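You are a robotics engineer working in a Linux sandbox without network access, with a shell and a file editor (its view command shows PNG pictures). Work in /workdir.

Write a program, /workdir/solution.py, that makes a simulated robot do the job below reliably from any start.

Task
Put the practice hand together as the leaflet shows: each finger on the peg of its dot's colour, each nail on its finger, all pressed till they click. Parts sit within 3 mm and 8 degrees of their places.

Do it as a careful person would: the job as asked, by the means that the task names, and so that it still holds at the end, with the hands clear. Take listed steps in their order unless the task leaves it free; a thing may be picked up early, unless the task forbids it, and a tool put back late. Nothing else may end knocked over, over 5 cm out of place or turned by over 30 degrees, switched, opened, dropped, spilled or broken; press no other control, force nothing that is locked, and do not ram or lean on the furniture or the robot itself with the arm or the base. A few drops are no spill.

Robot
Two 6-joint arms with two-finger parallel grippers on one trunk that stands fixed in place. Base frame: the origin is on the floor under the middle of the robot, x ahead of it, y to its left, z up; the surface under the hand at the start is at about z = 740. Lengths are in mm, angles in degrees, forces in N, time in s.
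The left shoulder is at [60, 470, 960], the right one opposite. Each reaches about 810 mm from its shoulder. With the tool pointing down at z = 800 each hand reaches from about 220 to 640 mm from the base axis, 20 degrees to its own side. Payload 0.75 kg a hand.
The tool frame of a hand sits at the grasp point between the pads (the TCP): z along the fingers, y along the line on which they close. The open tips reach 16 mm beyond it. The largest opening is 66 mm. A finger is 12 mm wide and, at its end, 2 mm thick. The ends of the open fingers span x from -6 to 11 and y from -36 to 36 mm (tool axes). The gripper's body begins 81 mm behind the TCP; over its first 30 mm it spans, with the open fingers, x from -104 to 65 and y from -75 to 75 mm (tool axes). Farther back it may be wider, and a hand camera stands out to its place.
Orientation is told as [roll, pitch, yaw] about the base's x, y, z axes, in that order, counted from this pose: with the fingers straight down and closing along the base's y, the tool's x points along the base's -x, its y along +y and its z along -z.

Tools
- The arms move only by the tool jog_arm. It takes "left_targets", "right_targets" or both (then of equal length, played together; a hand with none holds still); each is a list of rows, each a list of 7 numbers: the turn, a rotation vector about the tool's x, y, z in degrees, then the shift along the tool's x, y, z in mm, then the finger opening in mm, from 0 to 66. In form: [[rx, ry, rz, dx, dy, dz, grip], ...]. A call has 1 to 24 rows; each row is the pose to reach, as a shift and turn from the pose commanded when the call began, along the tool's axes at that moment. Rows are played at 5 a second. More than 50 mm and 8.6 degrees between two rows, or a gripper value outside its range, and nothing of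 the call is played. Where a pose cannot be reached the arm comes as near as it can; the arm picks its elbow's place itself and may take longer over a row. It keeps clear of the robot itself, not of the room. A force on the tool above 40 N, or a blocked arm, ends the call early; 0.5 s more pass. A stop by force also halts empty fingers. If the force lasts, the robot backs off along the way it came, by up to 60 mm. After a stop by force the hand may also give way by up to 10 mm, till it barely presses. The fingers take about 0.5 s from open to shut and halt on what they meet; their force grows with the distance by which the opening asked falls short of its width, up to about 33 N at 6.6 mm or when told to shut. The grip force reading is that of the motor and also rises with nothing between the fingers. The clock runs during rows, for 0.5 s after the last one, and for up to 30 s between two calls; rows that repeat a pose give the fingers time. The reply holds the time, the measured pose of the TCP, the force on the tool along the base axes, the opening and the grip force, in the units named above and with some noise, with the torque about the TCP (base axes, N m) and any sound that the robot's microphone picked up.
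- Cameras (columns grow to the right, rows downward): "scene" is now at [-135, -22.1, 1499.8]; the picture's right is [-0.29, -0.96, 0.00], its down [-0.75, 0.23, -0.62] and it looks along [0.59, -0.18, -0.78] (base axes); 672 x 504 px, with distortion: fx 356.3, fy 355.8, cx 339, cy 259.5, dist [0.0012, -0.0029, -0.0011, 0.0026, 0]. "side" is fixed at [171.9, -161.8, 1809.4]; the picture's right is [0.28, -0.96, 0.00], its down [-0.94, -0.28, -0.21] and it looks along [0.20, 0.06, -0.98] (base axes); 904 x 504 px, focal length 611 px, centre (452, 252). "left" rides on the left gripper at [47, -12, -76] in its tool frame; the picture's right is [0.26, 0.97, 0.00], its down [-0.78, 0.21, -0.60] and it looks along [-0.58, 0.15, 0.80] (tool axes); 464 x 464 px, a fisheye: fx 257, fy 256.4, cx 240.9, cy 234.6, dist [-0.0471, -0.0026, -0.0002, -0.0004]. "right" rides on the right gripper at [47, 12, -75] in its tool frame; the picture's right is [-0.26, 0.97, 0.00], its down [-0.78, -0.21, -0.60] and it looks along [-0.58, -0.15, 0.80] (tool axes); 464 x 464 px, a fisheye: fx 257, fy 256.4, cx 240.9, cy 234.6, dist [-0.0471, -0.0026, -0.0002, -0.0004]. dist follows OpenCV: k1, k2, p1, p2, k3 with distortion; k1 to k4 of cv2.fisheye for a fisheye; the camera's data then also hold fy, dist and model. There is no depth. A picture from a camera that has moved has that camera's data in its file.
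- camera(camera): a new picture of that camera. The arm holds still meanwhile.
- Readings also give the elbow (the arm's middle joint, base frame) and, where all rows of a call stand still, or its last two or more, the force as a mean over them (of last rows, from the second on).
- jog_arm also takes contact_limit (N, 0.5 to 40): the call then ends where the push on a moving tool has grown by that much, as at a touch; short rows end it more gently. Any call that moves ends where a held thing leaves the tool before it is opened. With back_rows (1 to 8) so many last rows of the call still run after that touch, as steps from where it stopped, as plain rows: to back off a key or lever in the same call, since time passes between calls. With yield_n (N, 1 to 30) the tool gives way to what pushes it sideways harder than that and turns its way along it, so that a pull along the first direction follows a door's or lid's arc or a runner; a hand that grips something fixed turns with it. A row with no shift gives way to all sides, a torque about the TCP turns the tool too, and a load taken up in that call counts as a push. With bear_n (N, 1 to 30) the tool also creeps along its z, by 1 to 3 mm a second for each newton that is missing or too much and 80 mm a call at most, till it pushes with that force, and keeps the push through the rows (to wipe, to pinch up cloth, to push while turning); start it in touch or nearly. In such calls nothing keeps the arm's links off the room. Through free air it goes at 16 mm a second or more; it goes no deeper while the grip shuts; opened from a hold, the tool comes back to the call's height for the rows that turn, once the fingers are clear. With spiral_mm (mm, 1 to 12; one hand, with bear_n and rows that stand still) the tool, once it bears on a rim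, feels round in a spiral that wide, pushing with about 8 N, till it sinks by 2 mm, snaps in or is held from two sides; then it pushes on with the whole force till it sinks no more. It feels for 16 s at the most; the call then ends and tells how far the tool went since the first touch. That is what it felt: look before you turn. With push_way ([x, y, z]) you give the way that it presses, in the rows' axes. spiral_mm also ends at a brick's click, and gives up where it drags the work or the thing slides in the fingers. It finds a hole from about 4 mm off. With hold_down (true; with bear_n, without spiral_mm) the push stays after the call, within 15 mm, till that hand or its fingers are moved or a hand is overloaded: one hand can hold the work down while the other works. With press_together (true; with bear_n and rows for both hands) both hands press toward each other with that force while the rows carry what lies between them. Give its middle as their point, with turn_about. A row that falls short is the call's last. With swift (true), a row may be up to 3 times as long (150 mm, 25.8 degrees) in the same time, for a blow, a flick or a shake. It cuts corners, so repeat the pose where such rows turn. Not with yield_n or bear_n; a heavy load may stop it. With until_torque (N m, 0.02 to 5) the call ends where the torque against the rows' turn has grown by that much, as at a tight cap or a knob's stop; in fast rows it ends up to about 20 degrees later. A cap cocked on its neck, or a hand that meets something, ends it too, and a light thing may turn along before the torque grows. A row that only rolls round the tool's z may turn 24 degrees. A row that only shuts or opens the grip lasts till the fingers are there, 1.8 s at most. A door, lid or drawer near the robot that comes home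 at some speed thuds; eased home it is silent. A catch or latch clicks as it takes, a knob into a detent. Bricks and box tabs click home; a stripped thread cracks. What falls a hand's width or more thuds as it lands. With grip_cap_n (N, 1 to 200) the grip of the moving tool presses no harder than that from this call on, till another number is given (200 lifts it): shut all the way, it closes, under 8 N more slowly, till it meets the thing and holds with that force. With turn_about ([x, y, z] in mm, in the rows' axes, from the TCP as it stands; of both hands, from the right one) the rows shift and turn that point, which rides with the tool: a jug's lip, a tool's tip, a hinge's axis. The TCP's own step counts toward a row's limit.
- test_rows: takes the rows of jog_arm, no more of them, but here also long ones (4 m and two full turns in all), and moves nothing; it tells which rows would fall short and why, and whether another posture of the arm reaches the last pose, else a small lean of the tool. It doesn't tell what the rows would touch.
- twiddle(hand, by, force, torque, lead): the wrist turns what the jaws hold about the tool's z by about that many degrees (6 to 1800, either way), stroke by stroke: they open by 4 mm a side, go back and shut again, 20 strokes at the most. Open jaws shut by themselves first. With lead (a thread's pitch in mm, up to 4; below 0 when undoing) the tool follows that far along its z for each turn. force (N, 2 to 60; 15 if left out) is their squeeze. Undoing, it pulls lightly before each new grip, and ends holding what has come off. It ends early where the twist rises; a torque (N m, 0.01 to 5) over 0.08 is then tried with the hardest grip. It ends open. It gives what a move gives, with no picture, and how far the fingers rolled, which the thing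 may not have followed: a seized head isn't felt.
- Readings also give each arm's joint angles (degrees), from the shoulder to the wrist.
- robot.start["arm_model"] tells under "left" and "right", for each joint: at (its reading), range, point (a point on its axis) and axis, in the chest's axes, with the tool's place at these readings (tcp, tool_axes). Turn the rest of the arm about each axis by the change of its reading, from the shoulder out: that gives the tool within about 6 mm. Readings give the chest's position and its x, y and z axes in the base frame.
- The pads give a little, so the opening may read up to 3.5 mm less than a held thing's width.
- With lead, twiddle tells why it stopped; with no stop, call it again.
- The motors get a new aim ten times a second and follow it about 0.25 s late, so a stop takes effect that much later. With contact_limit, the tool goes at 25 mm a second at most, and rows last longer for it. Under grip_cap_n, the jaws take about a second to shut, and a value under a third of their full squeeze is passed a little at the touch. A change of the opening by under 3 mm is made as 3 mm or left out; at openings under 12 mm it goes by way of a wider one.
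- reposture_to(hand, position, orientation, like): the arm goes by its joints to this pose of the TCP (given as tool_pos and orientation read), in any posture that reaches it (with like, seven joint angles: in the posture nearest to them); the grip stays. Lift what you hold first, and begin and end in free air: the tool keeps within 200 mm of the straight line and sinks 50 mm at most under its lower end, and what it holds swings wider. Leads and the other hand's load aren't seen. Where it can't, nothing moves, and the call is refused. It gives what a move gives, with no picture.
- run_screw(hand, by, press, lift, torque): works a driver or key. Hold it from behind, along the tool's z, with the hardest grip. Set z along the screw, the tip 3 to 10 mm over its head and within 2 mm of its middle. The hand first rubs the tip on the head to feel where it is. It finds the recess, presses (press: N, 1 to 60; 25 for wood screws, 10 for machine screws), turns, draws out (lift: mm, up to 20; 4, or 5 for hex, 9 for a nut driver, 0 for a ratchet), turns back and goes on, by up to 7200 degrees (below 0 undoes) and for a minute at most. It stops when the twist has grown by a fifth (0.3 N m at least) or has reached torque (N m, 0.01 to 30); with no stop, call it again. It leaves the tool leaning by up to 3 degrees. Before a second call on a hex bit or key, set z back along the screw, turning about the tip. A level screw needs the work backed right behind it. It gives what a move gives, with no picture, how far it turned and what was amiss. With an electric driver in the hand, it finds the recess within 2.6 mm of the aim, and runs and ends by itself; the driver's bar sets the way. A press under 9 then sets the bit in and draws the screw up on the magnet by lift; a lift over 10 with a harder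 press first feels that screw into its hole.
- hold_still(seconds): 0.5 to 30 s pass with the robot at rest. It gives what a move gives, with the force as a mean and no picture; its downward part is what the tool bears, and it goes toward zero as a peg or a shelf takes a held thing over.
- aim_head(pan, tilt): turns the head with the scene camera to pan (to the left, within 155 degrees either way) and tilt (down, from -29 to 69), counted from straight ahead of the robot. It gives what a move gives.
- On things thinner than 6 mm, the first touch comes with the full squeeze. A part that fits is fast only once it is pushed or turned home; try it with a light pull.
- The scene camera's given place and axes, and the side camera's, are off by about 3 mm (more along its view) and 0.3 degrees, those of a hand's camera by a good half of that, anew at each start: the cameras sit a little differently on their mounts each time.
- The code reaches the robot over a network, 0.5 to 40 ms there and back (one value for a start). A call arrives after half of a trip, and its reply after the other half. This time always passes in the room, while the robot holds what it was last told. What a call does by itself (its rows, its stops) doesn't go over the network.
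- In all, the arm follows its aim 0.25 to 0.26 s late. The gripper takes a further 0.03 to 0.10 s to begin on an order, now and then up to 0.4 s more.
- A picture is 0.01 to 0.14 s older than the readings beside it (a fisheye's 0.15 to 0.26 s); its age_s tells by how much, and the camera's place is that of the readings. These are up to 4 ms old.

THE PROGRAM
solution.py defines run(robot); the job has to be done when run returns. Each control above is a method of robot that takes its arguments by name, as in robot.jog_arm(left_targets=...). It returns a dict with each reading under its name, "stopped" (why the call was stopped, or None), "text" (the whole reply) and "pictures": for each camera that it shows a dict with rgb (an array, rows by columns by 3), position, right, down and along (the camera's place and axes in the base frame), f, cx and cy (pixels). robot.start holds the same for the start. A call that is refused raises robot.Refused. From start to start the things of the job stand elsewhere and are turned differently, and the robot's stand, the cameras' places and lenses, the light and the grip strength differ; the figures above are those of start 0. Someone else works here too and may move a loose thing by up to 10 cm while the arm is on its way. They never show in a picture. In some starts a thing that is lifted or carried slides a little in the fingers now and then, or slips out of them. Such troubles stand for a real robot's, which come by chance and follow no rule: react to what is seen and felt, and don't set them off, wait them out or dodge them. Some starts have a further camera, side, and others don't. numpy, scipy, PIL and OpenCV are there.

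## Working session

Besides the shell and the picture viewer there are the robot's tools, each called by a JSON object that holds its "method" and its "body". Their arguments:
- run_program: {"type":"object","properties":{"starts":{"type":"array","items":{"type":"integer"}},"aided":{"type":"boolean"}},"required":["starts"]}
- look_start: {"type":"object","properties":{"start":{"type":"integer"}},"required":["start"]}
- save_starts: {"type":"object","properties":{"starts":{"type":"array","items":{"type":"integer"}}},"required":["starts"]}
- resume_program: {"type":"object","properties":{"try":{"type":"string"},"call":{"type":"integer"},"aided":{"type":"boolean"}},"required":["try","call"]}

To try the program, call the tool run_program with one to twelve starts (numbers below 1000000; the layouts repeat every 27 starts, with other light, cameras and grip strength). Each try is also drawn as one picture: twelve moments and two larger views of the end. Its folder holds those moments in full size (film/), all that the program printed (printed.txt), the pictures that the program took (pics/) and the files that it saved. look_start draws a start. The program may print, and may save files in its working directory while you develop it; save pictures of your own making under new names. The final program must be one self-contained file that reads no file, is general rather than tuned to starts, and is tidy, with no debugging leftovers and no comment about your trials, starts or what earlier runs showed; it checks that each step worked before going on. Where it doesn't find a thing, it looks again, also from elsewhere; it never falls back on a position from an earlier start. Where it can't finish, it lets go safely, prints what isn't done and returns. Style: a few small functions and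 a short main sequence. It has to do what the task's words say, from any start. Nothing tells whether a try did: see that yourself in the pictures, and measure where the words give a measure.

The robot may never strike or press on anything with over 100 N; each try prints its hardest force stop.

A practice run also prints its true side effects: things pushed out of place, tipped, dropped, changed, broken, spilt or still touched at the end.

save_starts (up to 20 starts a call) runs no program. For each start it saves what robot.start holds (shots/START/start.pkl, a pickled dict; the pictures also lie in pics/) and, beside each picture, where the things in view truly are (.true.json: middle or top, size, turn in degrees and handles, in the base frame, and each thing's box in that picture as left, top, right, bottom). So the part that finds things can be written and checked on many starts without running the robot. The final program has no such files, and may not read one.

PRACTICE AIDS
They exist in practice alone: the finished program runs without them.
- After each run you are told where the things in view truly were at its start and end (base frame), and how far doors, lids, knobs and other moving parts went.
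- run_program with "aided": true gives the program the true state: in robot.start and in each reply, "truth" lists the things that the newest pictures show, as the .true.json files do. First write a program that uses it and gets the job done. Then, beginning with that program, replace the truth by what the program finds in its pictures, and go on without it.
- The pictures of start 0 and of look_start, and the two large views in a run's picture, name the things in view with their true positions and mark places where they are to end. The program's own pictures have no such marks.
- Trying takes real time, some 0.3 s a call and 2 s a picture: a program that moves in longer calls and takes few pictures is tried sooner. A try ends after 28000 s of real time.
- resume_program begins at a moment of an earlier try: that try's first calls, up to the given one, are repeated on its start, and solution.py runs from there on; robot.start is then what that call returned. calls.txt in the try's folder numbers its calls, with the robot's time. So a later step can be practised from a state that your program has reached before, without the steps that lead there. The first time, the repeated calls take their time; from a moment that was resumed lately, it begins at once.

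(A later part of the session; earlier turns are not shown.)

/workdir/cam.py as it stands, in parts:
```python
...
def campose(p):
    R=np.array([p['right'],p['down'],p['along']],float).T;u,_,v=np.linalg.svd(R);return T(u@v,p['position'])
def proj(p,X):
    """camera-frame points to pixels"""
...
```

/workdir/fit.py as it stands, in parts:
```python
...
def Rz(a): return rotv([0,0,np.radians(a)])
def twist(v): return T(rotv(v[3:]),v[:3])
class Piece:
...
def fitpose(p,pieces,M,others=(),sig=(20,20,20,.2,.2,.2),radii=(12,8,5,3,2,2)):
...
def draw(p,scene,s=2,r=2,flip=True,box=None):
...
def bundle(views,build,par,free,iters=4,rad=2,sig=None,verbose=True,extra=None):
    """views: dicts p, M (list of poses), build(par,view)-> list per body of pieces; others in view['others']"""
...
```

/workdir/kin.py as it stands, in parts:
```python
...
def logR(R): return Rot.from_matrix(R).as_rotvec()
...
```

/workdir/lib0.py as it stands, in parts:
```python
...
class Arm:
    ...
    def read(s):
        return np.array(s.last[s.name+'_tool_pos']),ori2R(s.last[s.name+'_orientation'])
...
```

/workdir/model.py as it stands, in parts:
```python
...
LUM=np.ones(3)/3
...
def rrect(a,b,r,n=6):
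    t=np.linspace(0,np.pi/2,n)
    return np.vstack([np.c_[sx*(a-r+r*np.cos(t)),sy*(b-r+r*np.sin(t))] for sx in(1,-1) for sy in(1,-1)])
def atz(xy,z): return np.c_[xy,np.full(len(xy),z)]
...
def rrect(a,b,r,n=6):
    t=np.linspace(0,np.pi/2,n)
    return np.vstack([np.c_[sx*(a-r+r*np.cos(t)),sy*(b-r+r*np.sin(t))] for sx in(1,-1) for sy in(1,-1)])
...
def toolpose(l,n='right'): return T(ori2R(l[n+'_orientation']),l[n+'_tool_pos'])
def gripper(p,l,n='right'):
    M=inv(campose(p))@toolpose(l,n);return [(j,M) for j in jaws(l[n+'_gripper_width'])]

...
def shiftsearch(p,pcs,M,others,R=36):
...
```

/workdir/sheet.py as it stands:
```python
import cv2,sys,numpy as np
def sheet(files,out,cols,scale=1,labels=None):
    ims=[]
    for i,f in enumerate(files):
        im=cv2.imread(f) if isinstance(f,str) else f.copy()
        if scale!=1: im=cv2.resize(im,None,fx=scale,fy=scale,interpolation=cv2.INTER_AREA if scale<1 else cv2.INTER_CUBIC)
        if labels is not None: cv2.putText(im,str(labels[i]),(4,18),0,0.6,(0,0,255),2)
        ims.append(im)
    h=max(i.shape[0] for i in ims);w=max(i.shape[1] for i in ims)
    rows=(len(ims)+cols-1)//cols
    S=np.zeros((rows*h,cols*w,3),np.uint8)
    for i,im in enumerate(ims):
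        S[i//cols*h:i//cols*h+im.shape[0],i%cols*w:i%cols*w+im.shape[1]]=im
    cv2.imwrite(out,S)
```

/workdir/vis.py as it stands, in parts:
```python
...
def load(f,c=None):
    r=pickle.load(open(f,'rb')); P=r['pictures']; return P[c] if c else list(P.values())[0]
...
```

View /workdir/view/a.png

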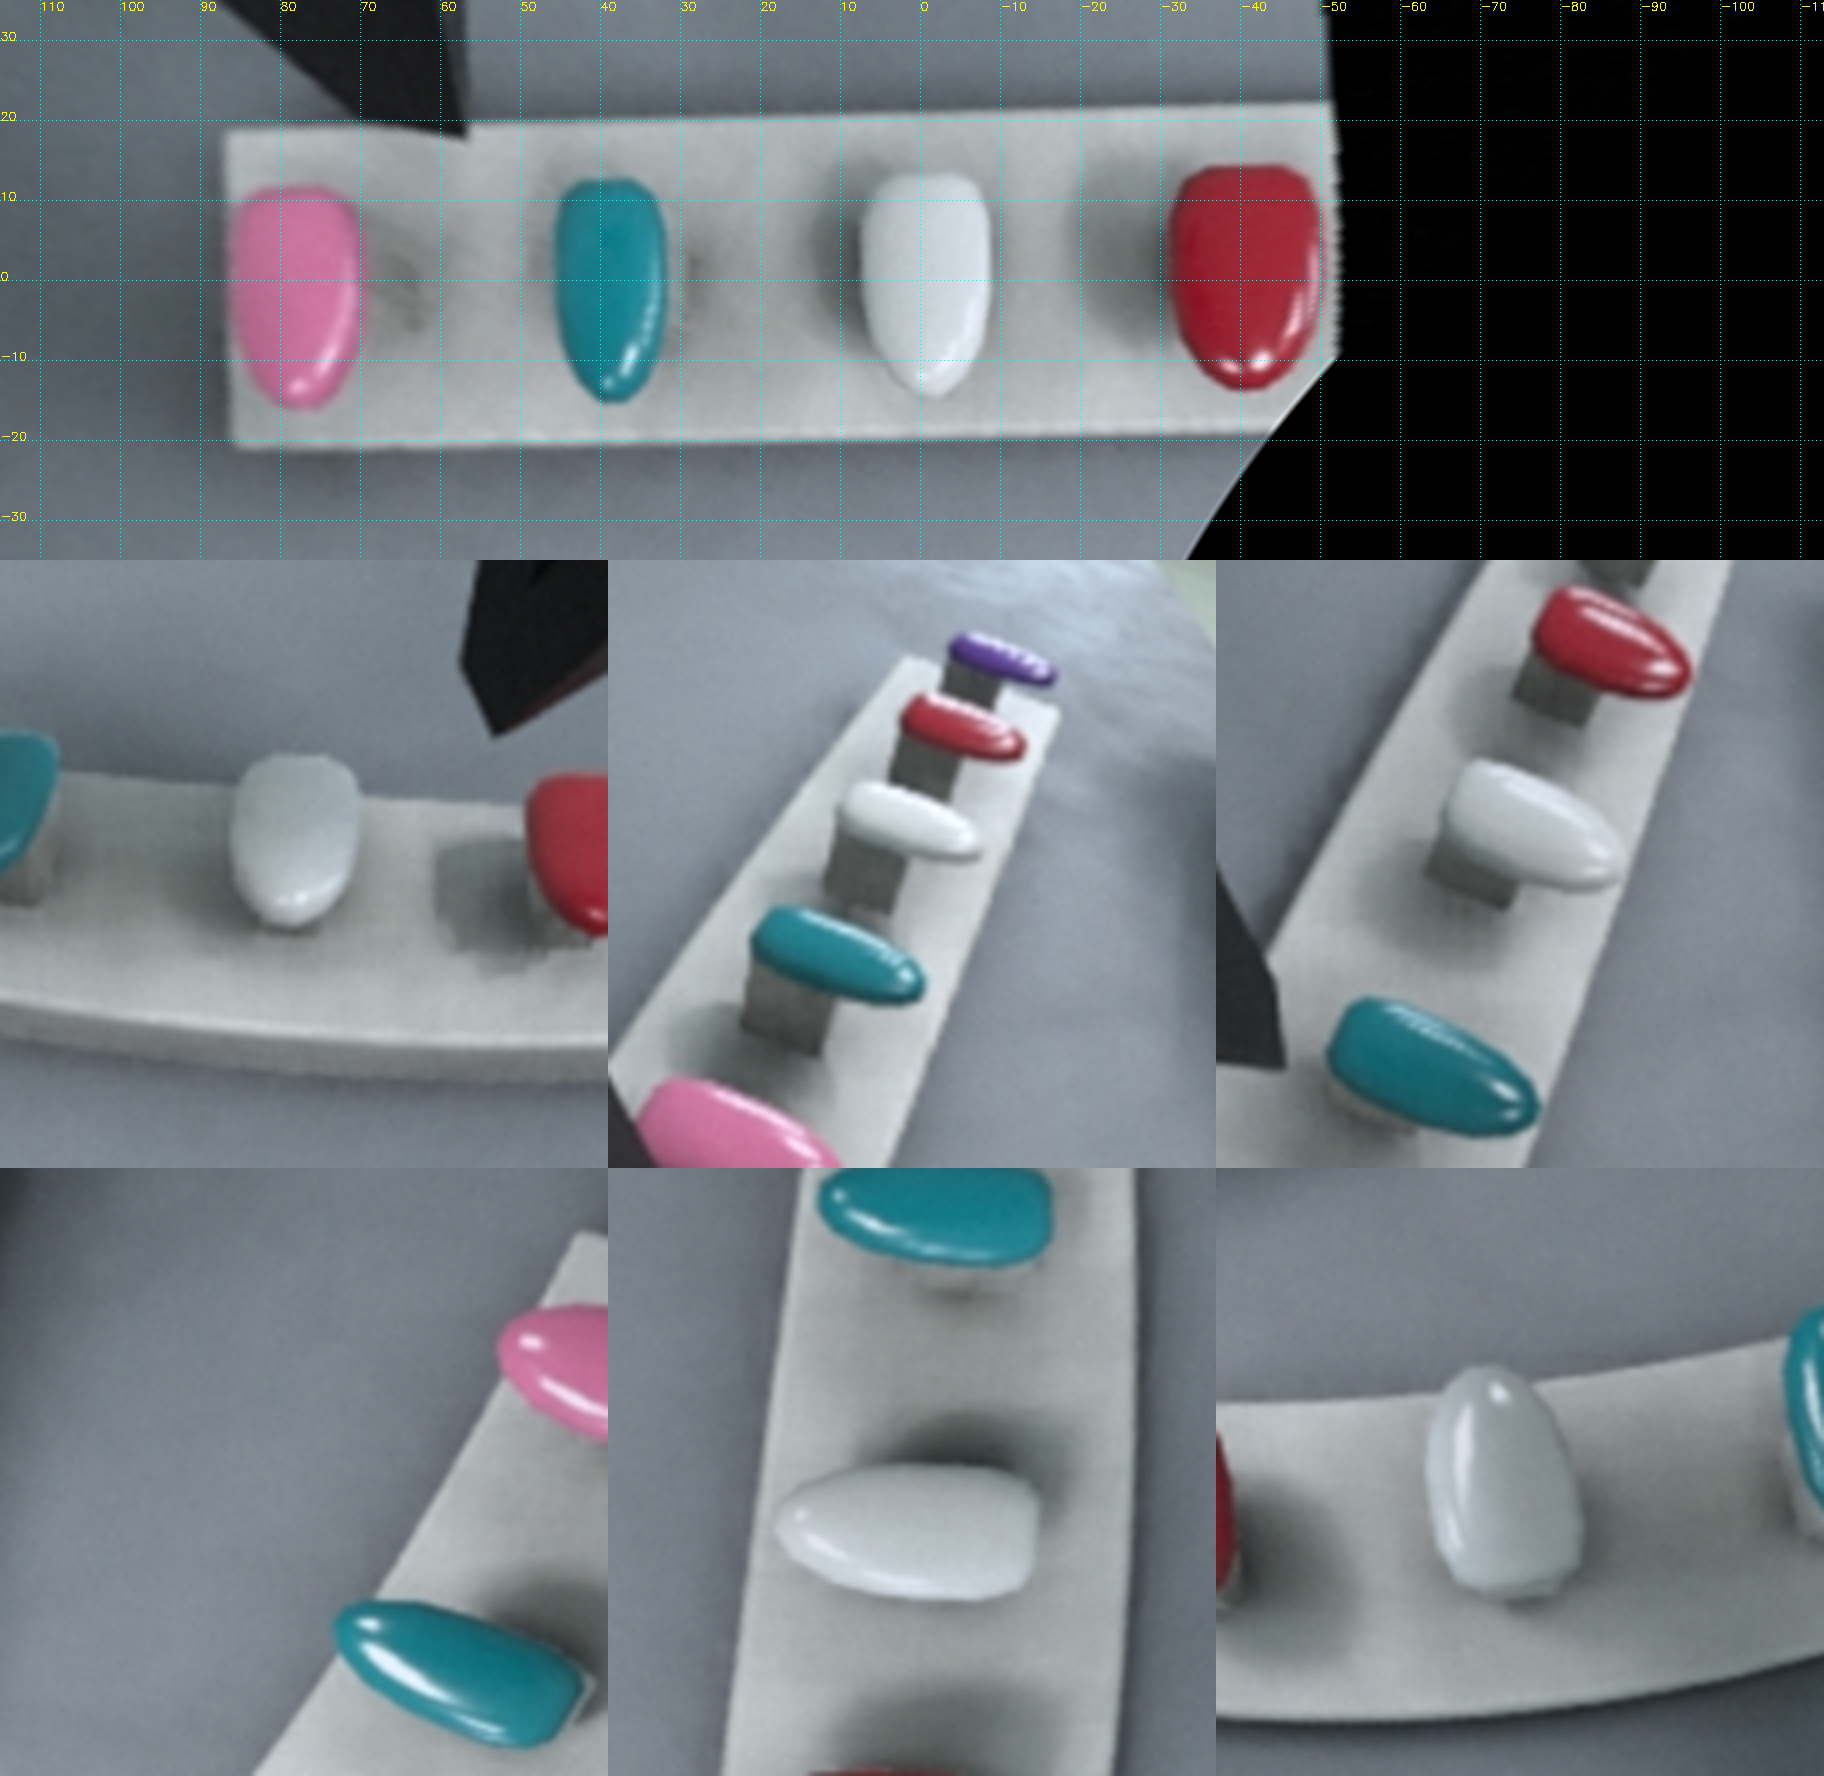

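```bash
cd /workdir; cat >> model.py <<'E'

NAILS=['pink','teal','white','red','purple']
NX=[-19.6,-18.8,-16.5,-12,-6,0,5,7,7.8]
NAIL=dict(hx=0,hl=100,hw=18,hh=8,hz=29,sp=40,ne=2.2,x0=-19.6,x1=7.8,edge=1.5,hy=0)
for i,(w,h) in enumerate(zip([.15,.4,.6,.82,.97,1,.93,.8,.6],[2,2.7,3.6,4.4,5,5,4.6,4,3])): NAIL.update({f'w{i}':w,f'h{i}':h})
NAIL.update(pink=8,teal=7,white=8,red=9.5,purple=8)
WNAIL=dict(pink=[1,-1,0],teal=[-1,.5,.5],white=LUM*2,red=[1,-.7,-.5],purple=[.2,-1,.7])
def nail(P,n):
    t=np.linspace(0,np.pi,13);c,s=np.cos(t),np.sin(t);c=np.sign(c)*np.abs(c)**(2/P['ne']);s=np.abs(s)**(2/P['ne']);L=[]
    for i,x in enumerate(NX):
        x=P['x0']+(x-NX[0])*(P['x1']-P['x0'])/(NX[-1]-NX[0]);w=P[f'w{i}']*P[n]
        L+=[np.c_[np.full(13,x),w*c,P['edge']+(P[f'h{i}']-P['edge'])*s],[[x,w,0],[x,-w,0]]]
    return Piece(np.vstack(L),WNAIL[n],1,n)
def holder(P,v=None):
    out=[Piece(np.vstack([atz(rrect(P['hw'],P['hl'],0,1)+[P['hx'],P['hy']],z-P['hz']) for z in(0,P['hh'])]),LUM,0,'strip')]
    for k,n in enumerate(NAILS):
        pc=nail(P,n);pc.V=pc.V+[0,(2-k)*P['sp'],0];out.append(pc)
        out.append(Piece(np.vstack([atz(rrect(6,4,0,1)+[0,(2-k)*P['sp']],z) for z in(P['hh']-P['hz'],0)]),None,.5,'post'))
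    return out
E
cat > ba_nail.py <<'E'
from model import *
import pickle,time
from sheet import sheet
np.set_printoptions(precision=2,suppress=True,linewidth=200)
views=[];P=dict(NAIL);P['hx']=-5.5;pcs=holder(P)
for s in (12,20):
    D=pickle.load(open(f'runs/009_start{s}/log.pkl','rb'))
    for e in D['log']:
        n=e['tag']
        if n!='white': continue
        t=[t for t in D['start']['truth'] if n in t['name']][0]
        B=T(Rz(t['yaw']+86),[*t['centre'][:2],769])@T(np.eye(3),[6,0,0])
        p=e['pic'];M=inv(campose(p))@B;G=gripper(p,e['last'],e['arm'])
        try:
            M=shiftsearch(p,pcs[1:]+pcs[:1],M,G);M,info=fitpose(p,pcs,M,G,sig=(5,5,3,.03,.03,.06),radii=(10,8,5,3))
        except ValueError: continue
        views.append(dict(p=p,M=M,others=G,s=s,B=B,e=e,info=info))
print(len(views),[round(v['info']['inl']/v['info']['all'],1) for v in views])
free=[k for k in P if k not in('sp','x1','w5','hz')]
for rad in(6,4,3,2,2):
    sd=bundle(views,holder,P,free,iters=4,rad=rad,verbose=False);pcs=holder(P)
    for v in views: v['M'],v['info']=fitpose(v['p'],pcs,v['M'],v['others'],radii=(6,3,2))
    if rad<4: views=[v for v in views if v['info']['inl']>.55*v['info']['all']]
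sd=bundle(views,holder,P,free,iters=1,rad=2)
print(len(views),{k:round(float(P[k]),2) for k,d in zip(free,sd)})
r=np.concatenate([v['r'] for v in views]);nm=np.concatenate([v['names'] for v in views])
for n in np.unique(nm): print(n,np.array([np.median(r[(nm==n)]),np.median(np.abs(r[(nm==n)]))]),(nm==n).sum())
ims=[]
for v in views[::len(views)//4][:4]:
    c=proj(v['p'],ap(v['M'],[0,0,0])).astype(int).clip(110,354)
    ims.append(draw(v['p'],[(x,v['M']) for x in pcs]+v['others'],s=3,box=(c[0]-110,c[1]-110,c[0]+110,c[1]+110)))
for v in views: v['p'].pop('im')
pickle.dump((P,views),open('ba_nail.pkl','wb'))
E=[e for e in D['log'] if e['tag']=='jaw'];print([e['last'][e['arm']+'_gripper_width'] for e in E])
for e in (E[2],E[4]):
    p=dict(e['pic']);p['rgb']=np.clip(p['rgb']*2.,0,255).astype(np.uint8);ims.append(cv2.resize(draw(p,gripper(p,e['last'],e['arm']),s=2),(660,660)))
sheet(ims,'view/a.png',3,1)
E
time python3 ba_nail.py
```

```text
90 [0.5, 0.6, 0.5, 0.6, 0.6, 0.7, 0.6, 0.7, 0.6, 0.6, 0.7, 0.7, 0.7, 0.6, 0.6, 0.7, 0.7, 0.7, 0.5, 0.7, 0.6, 0.5, 0.6, 0.6, 0.6, 0.6, 0.7, 0.7, 0.8, 0.7, 0.7, 0.6, 0.6, 0.8, 0.8, 0.6, 0.5, 0.6, 0.6, 0.5, 0.6, 0.6, 0.7, 0.7, 0.9, 0.7, 0.7, 0.7, 0.7, 0.7, 0.7, 0.8, 0.7, 0.6, 0.5, 0.8, 0.7, 0.2, 0.5, 0.3, 0.8, 0.7, 0.7, 0.6, 0.6, 0.7, 0.8, 0.7, 0.7, 0.5, 0.8, 0.7, 0.7, 0.5, 0.6, 0.7, 0.6, 0.6, 0.5, 0.7, 0.5, 0.5, 0.7, 0.7, 0.7, 0.7, 0.7, 0.8, 0.5, 0.8]
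it 0 n 16821 mad 0.125 step 0.022
85 {'hx': -4.89, 'hl': 104.63, 'hw': 18.55, 'hh': 10.24, 'ne': 1.92, 'x0': -19.63, 'edge': 1.48, 'hy': -0.06, 'w0': 0.14, 'h0': 1.99, 'w1': 0.35, 'h1': 3.15, 'w2': 0.63, 'h2': 3.79, 'w3': 0.89, 'h3': 3.91, 'w4': 1.0, 'h4': 4.04, 'h5': 4.21, 'w6': 0.89, 'h6': 4.15, 'w7': 0.69, 'h7': 3.48, 'w8': 0.46, 'h8': 2.07, 'pink': 8.0, 'teal': 6.79, 'white': 8.02, 'red': 9.4, 'purple': 7.67}
pink [-0.03  0.19] 2090
purple [0.   0.16] 1793
red [0.   0.18] 2189
strip [-0.01  0.07] 6775
teal [0.03 0.16] 2043
white [0.02 0.31] 1931
[66.0, 49.9, 36.1, 24.0, 16.1, 7.9, 0.0, 66.0, 49.9, 36.1, 24.0, 16.1, 7.9, 0.0]
real	0m45.077s
user	0m30.169s
sys	0m0.547s
```

View /workdir/view/a.png

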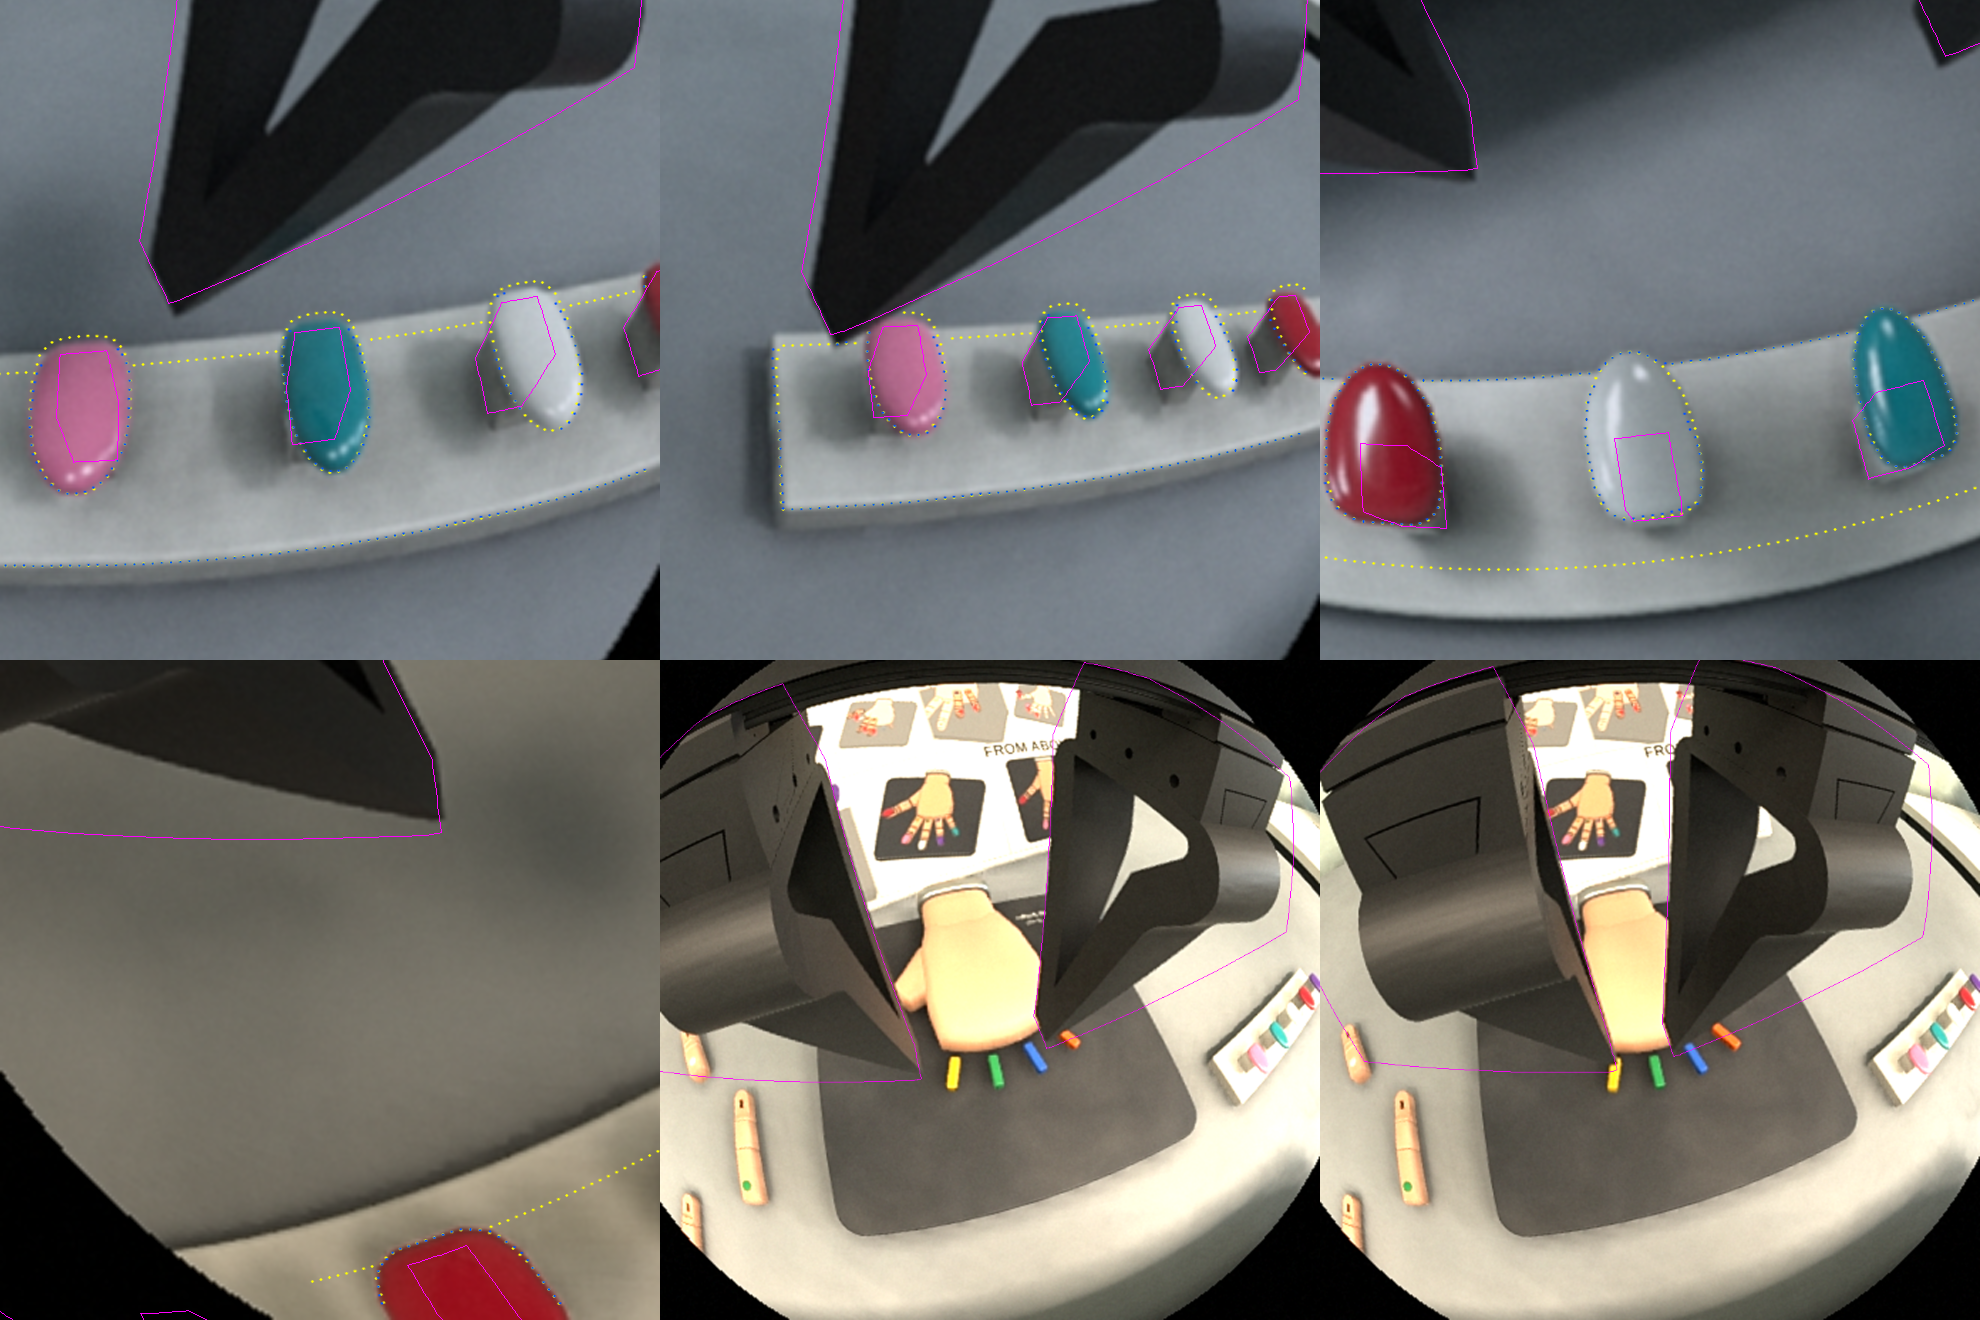

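```bash
cd /workdir; python3 - <<'E'
s=open('model.py').read()
s=s.replace("z-P['hz']) for z in(0,P['hh'])]),LUM","z-P['hz']) for z in(P['hh'],)]),LUM")
open('model.py','w').write(s)
s=open('ba_nail.py').read()
s=s.replace("P=dict(NAIL);P['hx']=-5.5","P=pickle.load(open('ba_nail.pkl','rb'))[0];P.update(hx=-1,hw=22,hl=102,hh=8)")
s=s[:s.index("E=[e for e in D['log'] if e['tag']=='jaw']")]+"sheet(ims[:3],'view/a.png',3,1)\n"
open('ba_nail.py','w').write(s)
E
python3 ba_nail.py | tail -8
cat >> model.py <<'E'

JP={}
for i,v in enumerate([(-3,0,16),(8,0,16),(-3,2,16),(8,2,16),(-28,6,-58),(-28,20,-58),(22,3,-24),(20,14,-24),(26,19,-45),(26,30,-45),(-28,12,-78),(-28,30,-78),(18,34,-60),(20,17,-30)]):
    JP.update({f'{a}{i}':float(x) for a,x in zip('xyz',v)})
def jawp(P,w):
    V=np.array([[P[f'{a}{i}'] for a in 'xyz'] for i in range(14)])+[0,w/2,0]
    return [Piece(V[k]*[1,s,1],-LUM,9,'jaw') for s in(1,-1) for k in([0,1,2,3,4,5,6,7],[4,5,8,9,10,11,12,13])]
E
cat > ba_jaw.py <<'E'
from model import *
import pickle
from sheet import sheet
np.set_printoptions(precision=2,suppress=True,linewidth=200)
views=[];P=dict(JP)
for s in (12,20):
    D=pickle.load(open(f'runs/009_start{s}/log.pkl','rb'))
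    for e in D['log']:
        if e['tag']=='jaw' and e['last'][e['arm']+'_gripper_width']>5:
            p=e['pic'];views.append(dict(p=p,M=inv(campose(p))@toolpose(e['last'],e['arm']),key=e['last'][e['arm']+'_gripper_width'],W=[1]*3+[1e5]*3,s=s,arm=e['arm']));views[-1]['M0']=views[-1]['M']
b=lambda P,v:jawp(P,v['key'])
free=[k for k in P if k not in('z0','z1','z2','z3')]
for rad in(14,10,8,6,4,3,2):
    for v in views:
        if rad>6: v['M']=v['M0']
    sd=bundle(views,b,P,free,iters=3,rad=rad,verbose=False)
print(np.array([[P[f'{a}{i}'] for a in 'xyz'] for i in range(14)]).round(1).tolist())
for v in views: d=inv(v['M0'])@v['M'];print(v['s'],v['arm'],v['key'],d[:3,3],np.degrees(logR(d[:3,:3])),np.median(np.abs(v['r'])).round(2))
ims=[]
for v in (views[0],views[10],views[16]):
    p=dict(v['p']);p['rgb']=np.clip(p['rgb']*2.,0,255).astype(np.uint8);ims.append(cv2.resize(draw(p,[(x,v['M']) for x in b(P,v)],s=2),(660,660)))
sheet(ims,'view/b.png',3,1)
cv2.imwrite('view/a.png',np.vstack([cv2.imread('view/a.png'),cv2.imread('view/b.png')]))
pickle.dump(P,open('ba_jaw.pkl','wb'))
E
python3 ba_jaw.py
```

```text
it 0 n 22086 mad 0.12 step 0.01
87 {'hx': -0.35, 'hl': 104.81, 'hw': 23.68, 'hh': 10.02, 'ne': 1.86, 'x0': -19.63, 'edge': 1.54, 'hy': -0.05, 'w0': 0.14, 'h0': 2.19, 'w1': 0.35, 'h1': 3.35, 'w2': 0.63, 'h2': 4.19, 'w3': 0.89, 'h3': 4.17, 'w4': 1.0, 'h4': 4.07, 'h5': 3.95, 'w6': 0.89, 'h6': 3.48, 'w7': 0.68, 'h7': 3.23, 'w8': 0.46, 'h8': 1.96, 'pink': 7.99, 'teal': 6.78, 'white': 8.04, 'red': 9.39, 'purple': 7.66}
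pink [-0.04  0.16] 2222
purple [0.02 0.15] 1854
red [0.02 0.17] 2292
strip [0.   0.09] 11524
teal [0.04 0.14] 2180
white [0.02 0.29] 2014
[[-4.4, -0.1, 16.0], [5.6, 0.0, 16.0], [-3.0, 2.0, 16.0], [5.2, 2.3, 16.0], [-29.7, 7.0, -52.5], [-2.6, 50.1, -61.0], [14.3, 8.5, -19.2], [14.9, 23.4, -32.7], [26.0, 23.0, -48.8], [13.6, 44.5, -47.2], [-15.4, 8.3, -76.7], [-3.9, 31.4, -76.8], [13.0, 37.9, -64.8], [11.8, 18.6, -30.3]]
12 right 65.9 [ 2.74 -0.96  2.13] [-0.02  0.02 -0.08] 0.09
12 right 50.0 [ 2.95 -0.99  1.92] [-0.02  0.06 -0.13] 0.08
12 right 35.9 [ 2.93 -0.85  2.23] [-0.04  0.04 -0.17] 0.09
12 right 23.9 [ 2.78 -0.74  1.94] [ 0.    0.   -0.08] 0.13
12 right 16.0 [ 2.77 -0.62  1.94] [ 0.01 -0.09 -0.06] 0.13
12 right 8.0 [ 3.04 -1.05  2.22] [0.05 0.01 0.06] 0.15
12 left 65.9 [ 0.49 -0.96  2.51] [ 0.29  0.07 -0.05] 0.08
12 left 50.0 [ 0.37 -0.98  2.97] [0.45 0.21 0.02] 0.15
12 left 35.9 [ 0.1  -1.04  3.15] [0.38 0.21 0.01] 0.23
12 left 23.9 [-0.02 -1.05  3.54] [ 0.1   0.32 -0.24] 0.25
12 left 16.0 [-0.07 -0.85  3.72] [ 0.09  0.22 -0.33] 0.19
12 left 8.0 [-0.29 -1.09  3.44] [ 0.09  0.13 -0.27] 0.2
20 right 66.0 [-0.49 -0.76  0.35] [-0.23  0.21  0.05] 0.12
20 right 49.9 [-0.24 -0.91  0.27] [-0.12  0.06  0.09] 0.21
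20 right 36.1 [-0.23 -0.75 -0.53] [-0.38 -0.16 -0.23] 0.43
20 right 24.0 [-0.2  -0.62 -0.74] [-0.2  -0.16 -0.22] 0.35
20 right 16.1 [-0.08 -0.62 -0.37] [-0.17 -0.18 -0.3 ] 0.32
20 right 7.9 [ 0.16 -0.49 -0.14] [-0.16 -0.32 -0.26] 0.18
20 left 66.0 [-0.75  2.39  5.1 ] [ 0.13 -0.15  0.21] 0.1
20 left 49.9 [-0.94  2.37  5.13] [ 0.08 -0.18  0.2 ] 0.1
20 left 36.1 [-1.09  2.54  5.67] [ 0.16 -0.18  0.17] 0.12
20 left 24.0 [-0.87  2.34  4.91] [ 0.1  -0.32  0.03] 0.11
20 left 16.1 [-0.71  2.3   4.15] [ 0.24 -0.34  0.52] 0.22
20 left 7.9 [0.52 1.9  1.53] [ 0.25 -0.47  0.24] 0.15
```

View /workdir/view/a.png

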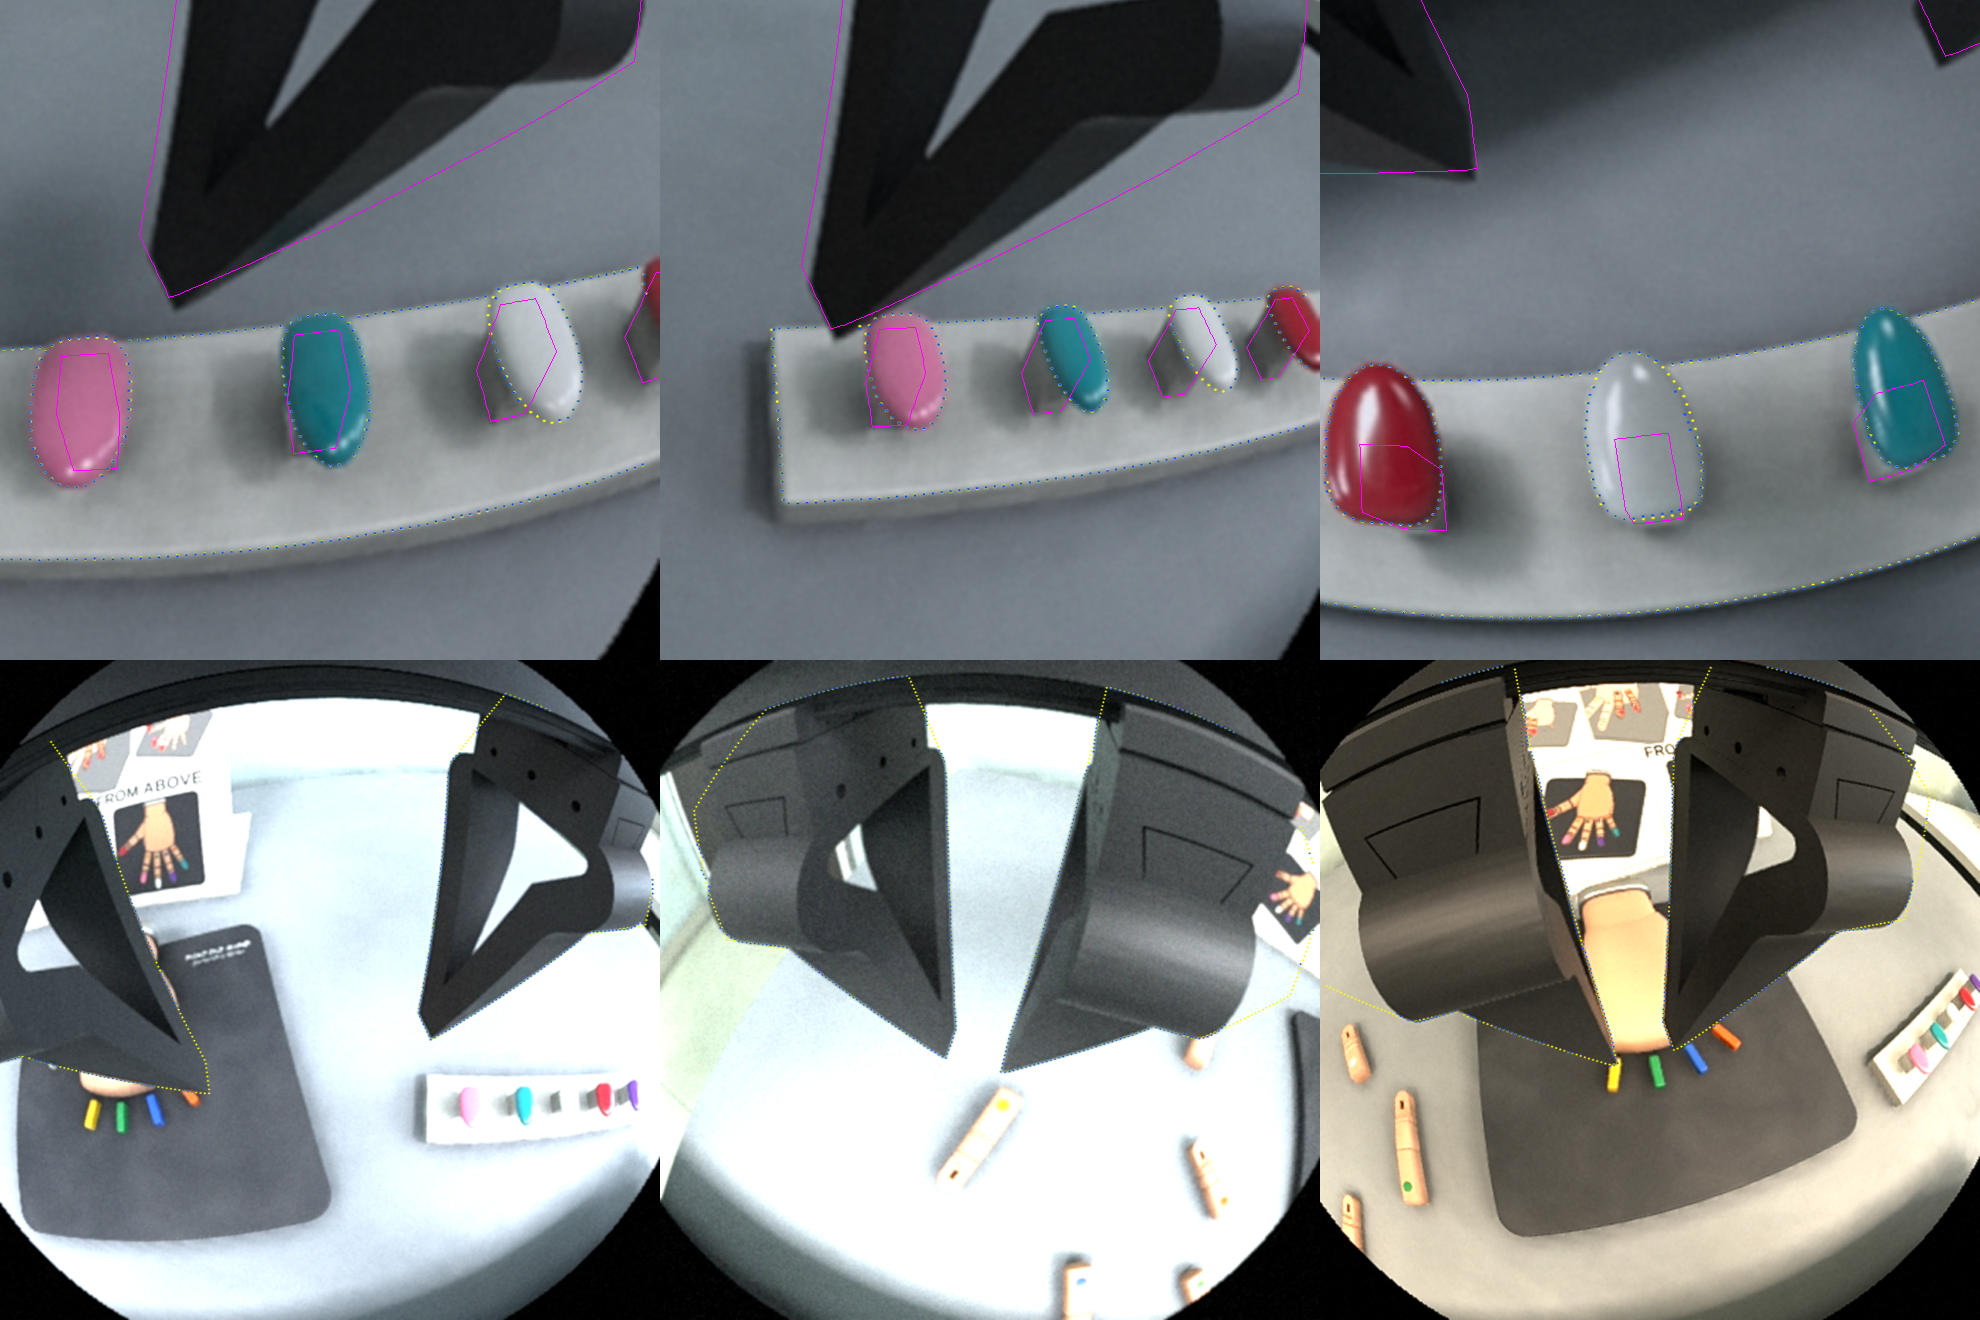

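```bash
cd /workdir; cat > ba_jaw2.py <<'E'
from model import *
import pickle
np.set_printoptions(precision=2,suppress=True,linewidth=200)
P=pickle.load(open('ba_jaw.pkl','rb'));views=[]
def add(p,l,arm,g):
    M=inv(campose(p))@toolpose(l,arm);views.append(dict(p=p,M=M,M0=M,key=round(l[arm+'_gripper_width']),W=[.5]*3+[1e5]*3,arm=arm,g=g))
for s in range(30):
    d=pickle.load(open(f'shots/{s}/start.pkl','rb'))
    for a in('left','right'): add(d['pictures'][a],d,a,'start')
for s in (12,20):
    for e in pickle.load(open(f'runs/009_start{s}/log.pkl','rb'))['log']:
        if e['tag']=='jaw' and e['last'][e['arm']+'_gripper_width']>5: add(e['pic'],e['last'],e['arm'],s)
b=lambda P,v:jawp(P,v['key'])
for v in views: v['M'],v['i']=fitpose(v['p'],b(P,v),v['M'],sig=(2,2,2,.002,.002,.002),radii=(14,10,6,3,2))
for it in range(4):
    D=np.array([(inv(v['M0'])@v['M'])[:3,3] for v in views if v['g']=='start']);m=np.median(D,0);print(m,D.std(0),np.median(D[::2],0),np.median(D[1::2],0))
    for i in range(14): P[f'x{i}']+=m[0];P[f'z{i}']+=m[2]
    for v in views: v['M']=v['M']@twist([-m[0],0,-m[2],0,0,0])
    if it<3: bundle(views,b,P,[k for k in P if k not in('z0','z1','z2','z3')],iters=3,rad=2,verbose=False)
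print(np.array([[P[f'{a}{i}'] for a in 'xyz'] for i in range(14)]).round(1).tolist())
print(np.array([np.median(np.abs(v['r'])) for v in views]))
for v in views[60:]: print(v['g'],v['arm'],v['key'],(inv(v['M0'])@v['M'])[:3,3],end=' | ')
pickle.dump(P,open('ba_jaw2.pkl','wb'))
E
python3 ba_jaw2.py; python3 -c "
import pickle
for f in ['ba_base2','ba_fin','ba_nail']:
    P=pickle.load(open(f+'.pkl','rb'))[0]; pickle.dump(P,open(f+'_par.pkl','wb'))
"
```

```text
[ 2.88 -0.15  0.08] [1.7  1.44 1.53] [2.47 0.13 0.73] [ 3.12 -0.35 -0.18]
[ 0.04 -0.15  0.17] [1.71 1.44 1.55] [-0.39  0.15  0.82] [ 0.27 -0.33 -0.11]
[ 0.03 -0.16  0.01] [1.71 1.44 1.55] [-0.38  0.15  0.65] [ 0.26 -0.33 -0.27]
[ 0.04 -0.16 -0.01] [1.72 1.45 1.55] [-0.37  0.15  0.62] [ 0.27 -0.33 -0.29]
[[-1.8, 0.0, 16.3], [8.4, 0.1, 16.3], [-0.0, 2.0, 16.3], [8.0, 2.6, 16.3], [-26.9, 7.1, -52.6], [1.4, 50.6, -60.7], [16.7, 10.3, -19.0], [17.8, 23.8, -32.8], [29.2, 23.1, -48.9], [16.3, 44.6, -49.3], [-12.4, 8.4, -76.9], [1.6, 30.7, -77.1], [16.1, 38.4, -64.5], [15.9, 10.4, -33.1]]
[0.09 0.07 0.09 0.08 0.08 0.08 0.11 0.08 0.12 0.09 0.09 0.1  0.1  0.07 0.09 0.11 0.08 0.07 0.1  0.09 0.08 0.08 0.1  0.08 0.1  0.11 0.1  0.12 0.11 0.09 0.09 0.1  0.08 0.08 0.1  0.07 0.08 0.08 0.08
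 0.08 0.08 0.09 0.09 0.09 0.08 0.07 0.09 0.09 0.11 0.1  0.13 0.08 0.07 0.08 0.08 0.07 0.07 0.1  0.09 0.09 0.12 0.15 0.09 0.13 0.12 0.14 0.09 0.24 0.25 0.2  0.19 0.17 0.07 0.1  0.12 0.31 0.31 0.24
 0.24 0.11 0.11 0.11 0.13 0.38]
12 right 66 [-0.24 -1.02  2.3 ] | 12 right 50 [-0.   -1.03  2.11] | 12 right 36 [-0.11 -0.88  2.47] | 12 right 24 [-0.29 -0.76  2.2 ] | 12 right 16 [-0.26 -0.63  2.18] | 12 right 8 [-0.04 -1.12  2.47] | 12 left 66 [-2.5  -0.92  2.63] | 12 left 50 [-2.6  -0.96  3.13] | 12 left 36 [-3.04 -0.96  3.71] | 12 left 24 [-3.1  -0.99  3.79] | 12 left 16 [-3.13 -0.78  3.97] | 12 left 8 [-3.42 -1.01  3.85] | 20 right 66 [-3.47 -0.81  0.44] | 20 right 50 [-3.36 -1.    0.72] | 20 right 36 [-3.5  -0.86  0.64] | 20 right 24 [-3.3  -0.69 -0.46] | 20 right 16 [-3.1  -0.73 -0.1 ] | 20 right 8 [-3.08 -0.54  0.17] | 20 left 66 [-4.26  1.96  6.9 ] | 20 left 50 [-3.97  2.41  5.33] | 20 left 36 [-4.01  2.55  5.65] | 20 left 24 [-3.96  2.4   5.22] | 20 left 16 [-3.86  2.3   4.56] | 20 left 8 [-1.48  1.71 -0.93] | 
```

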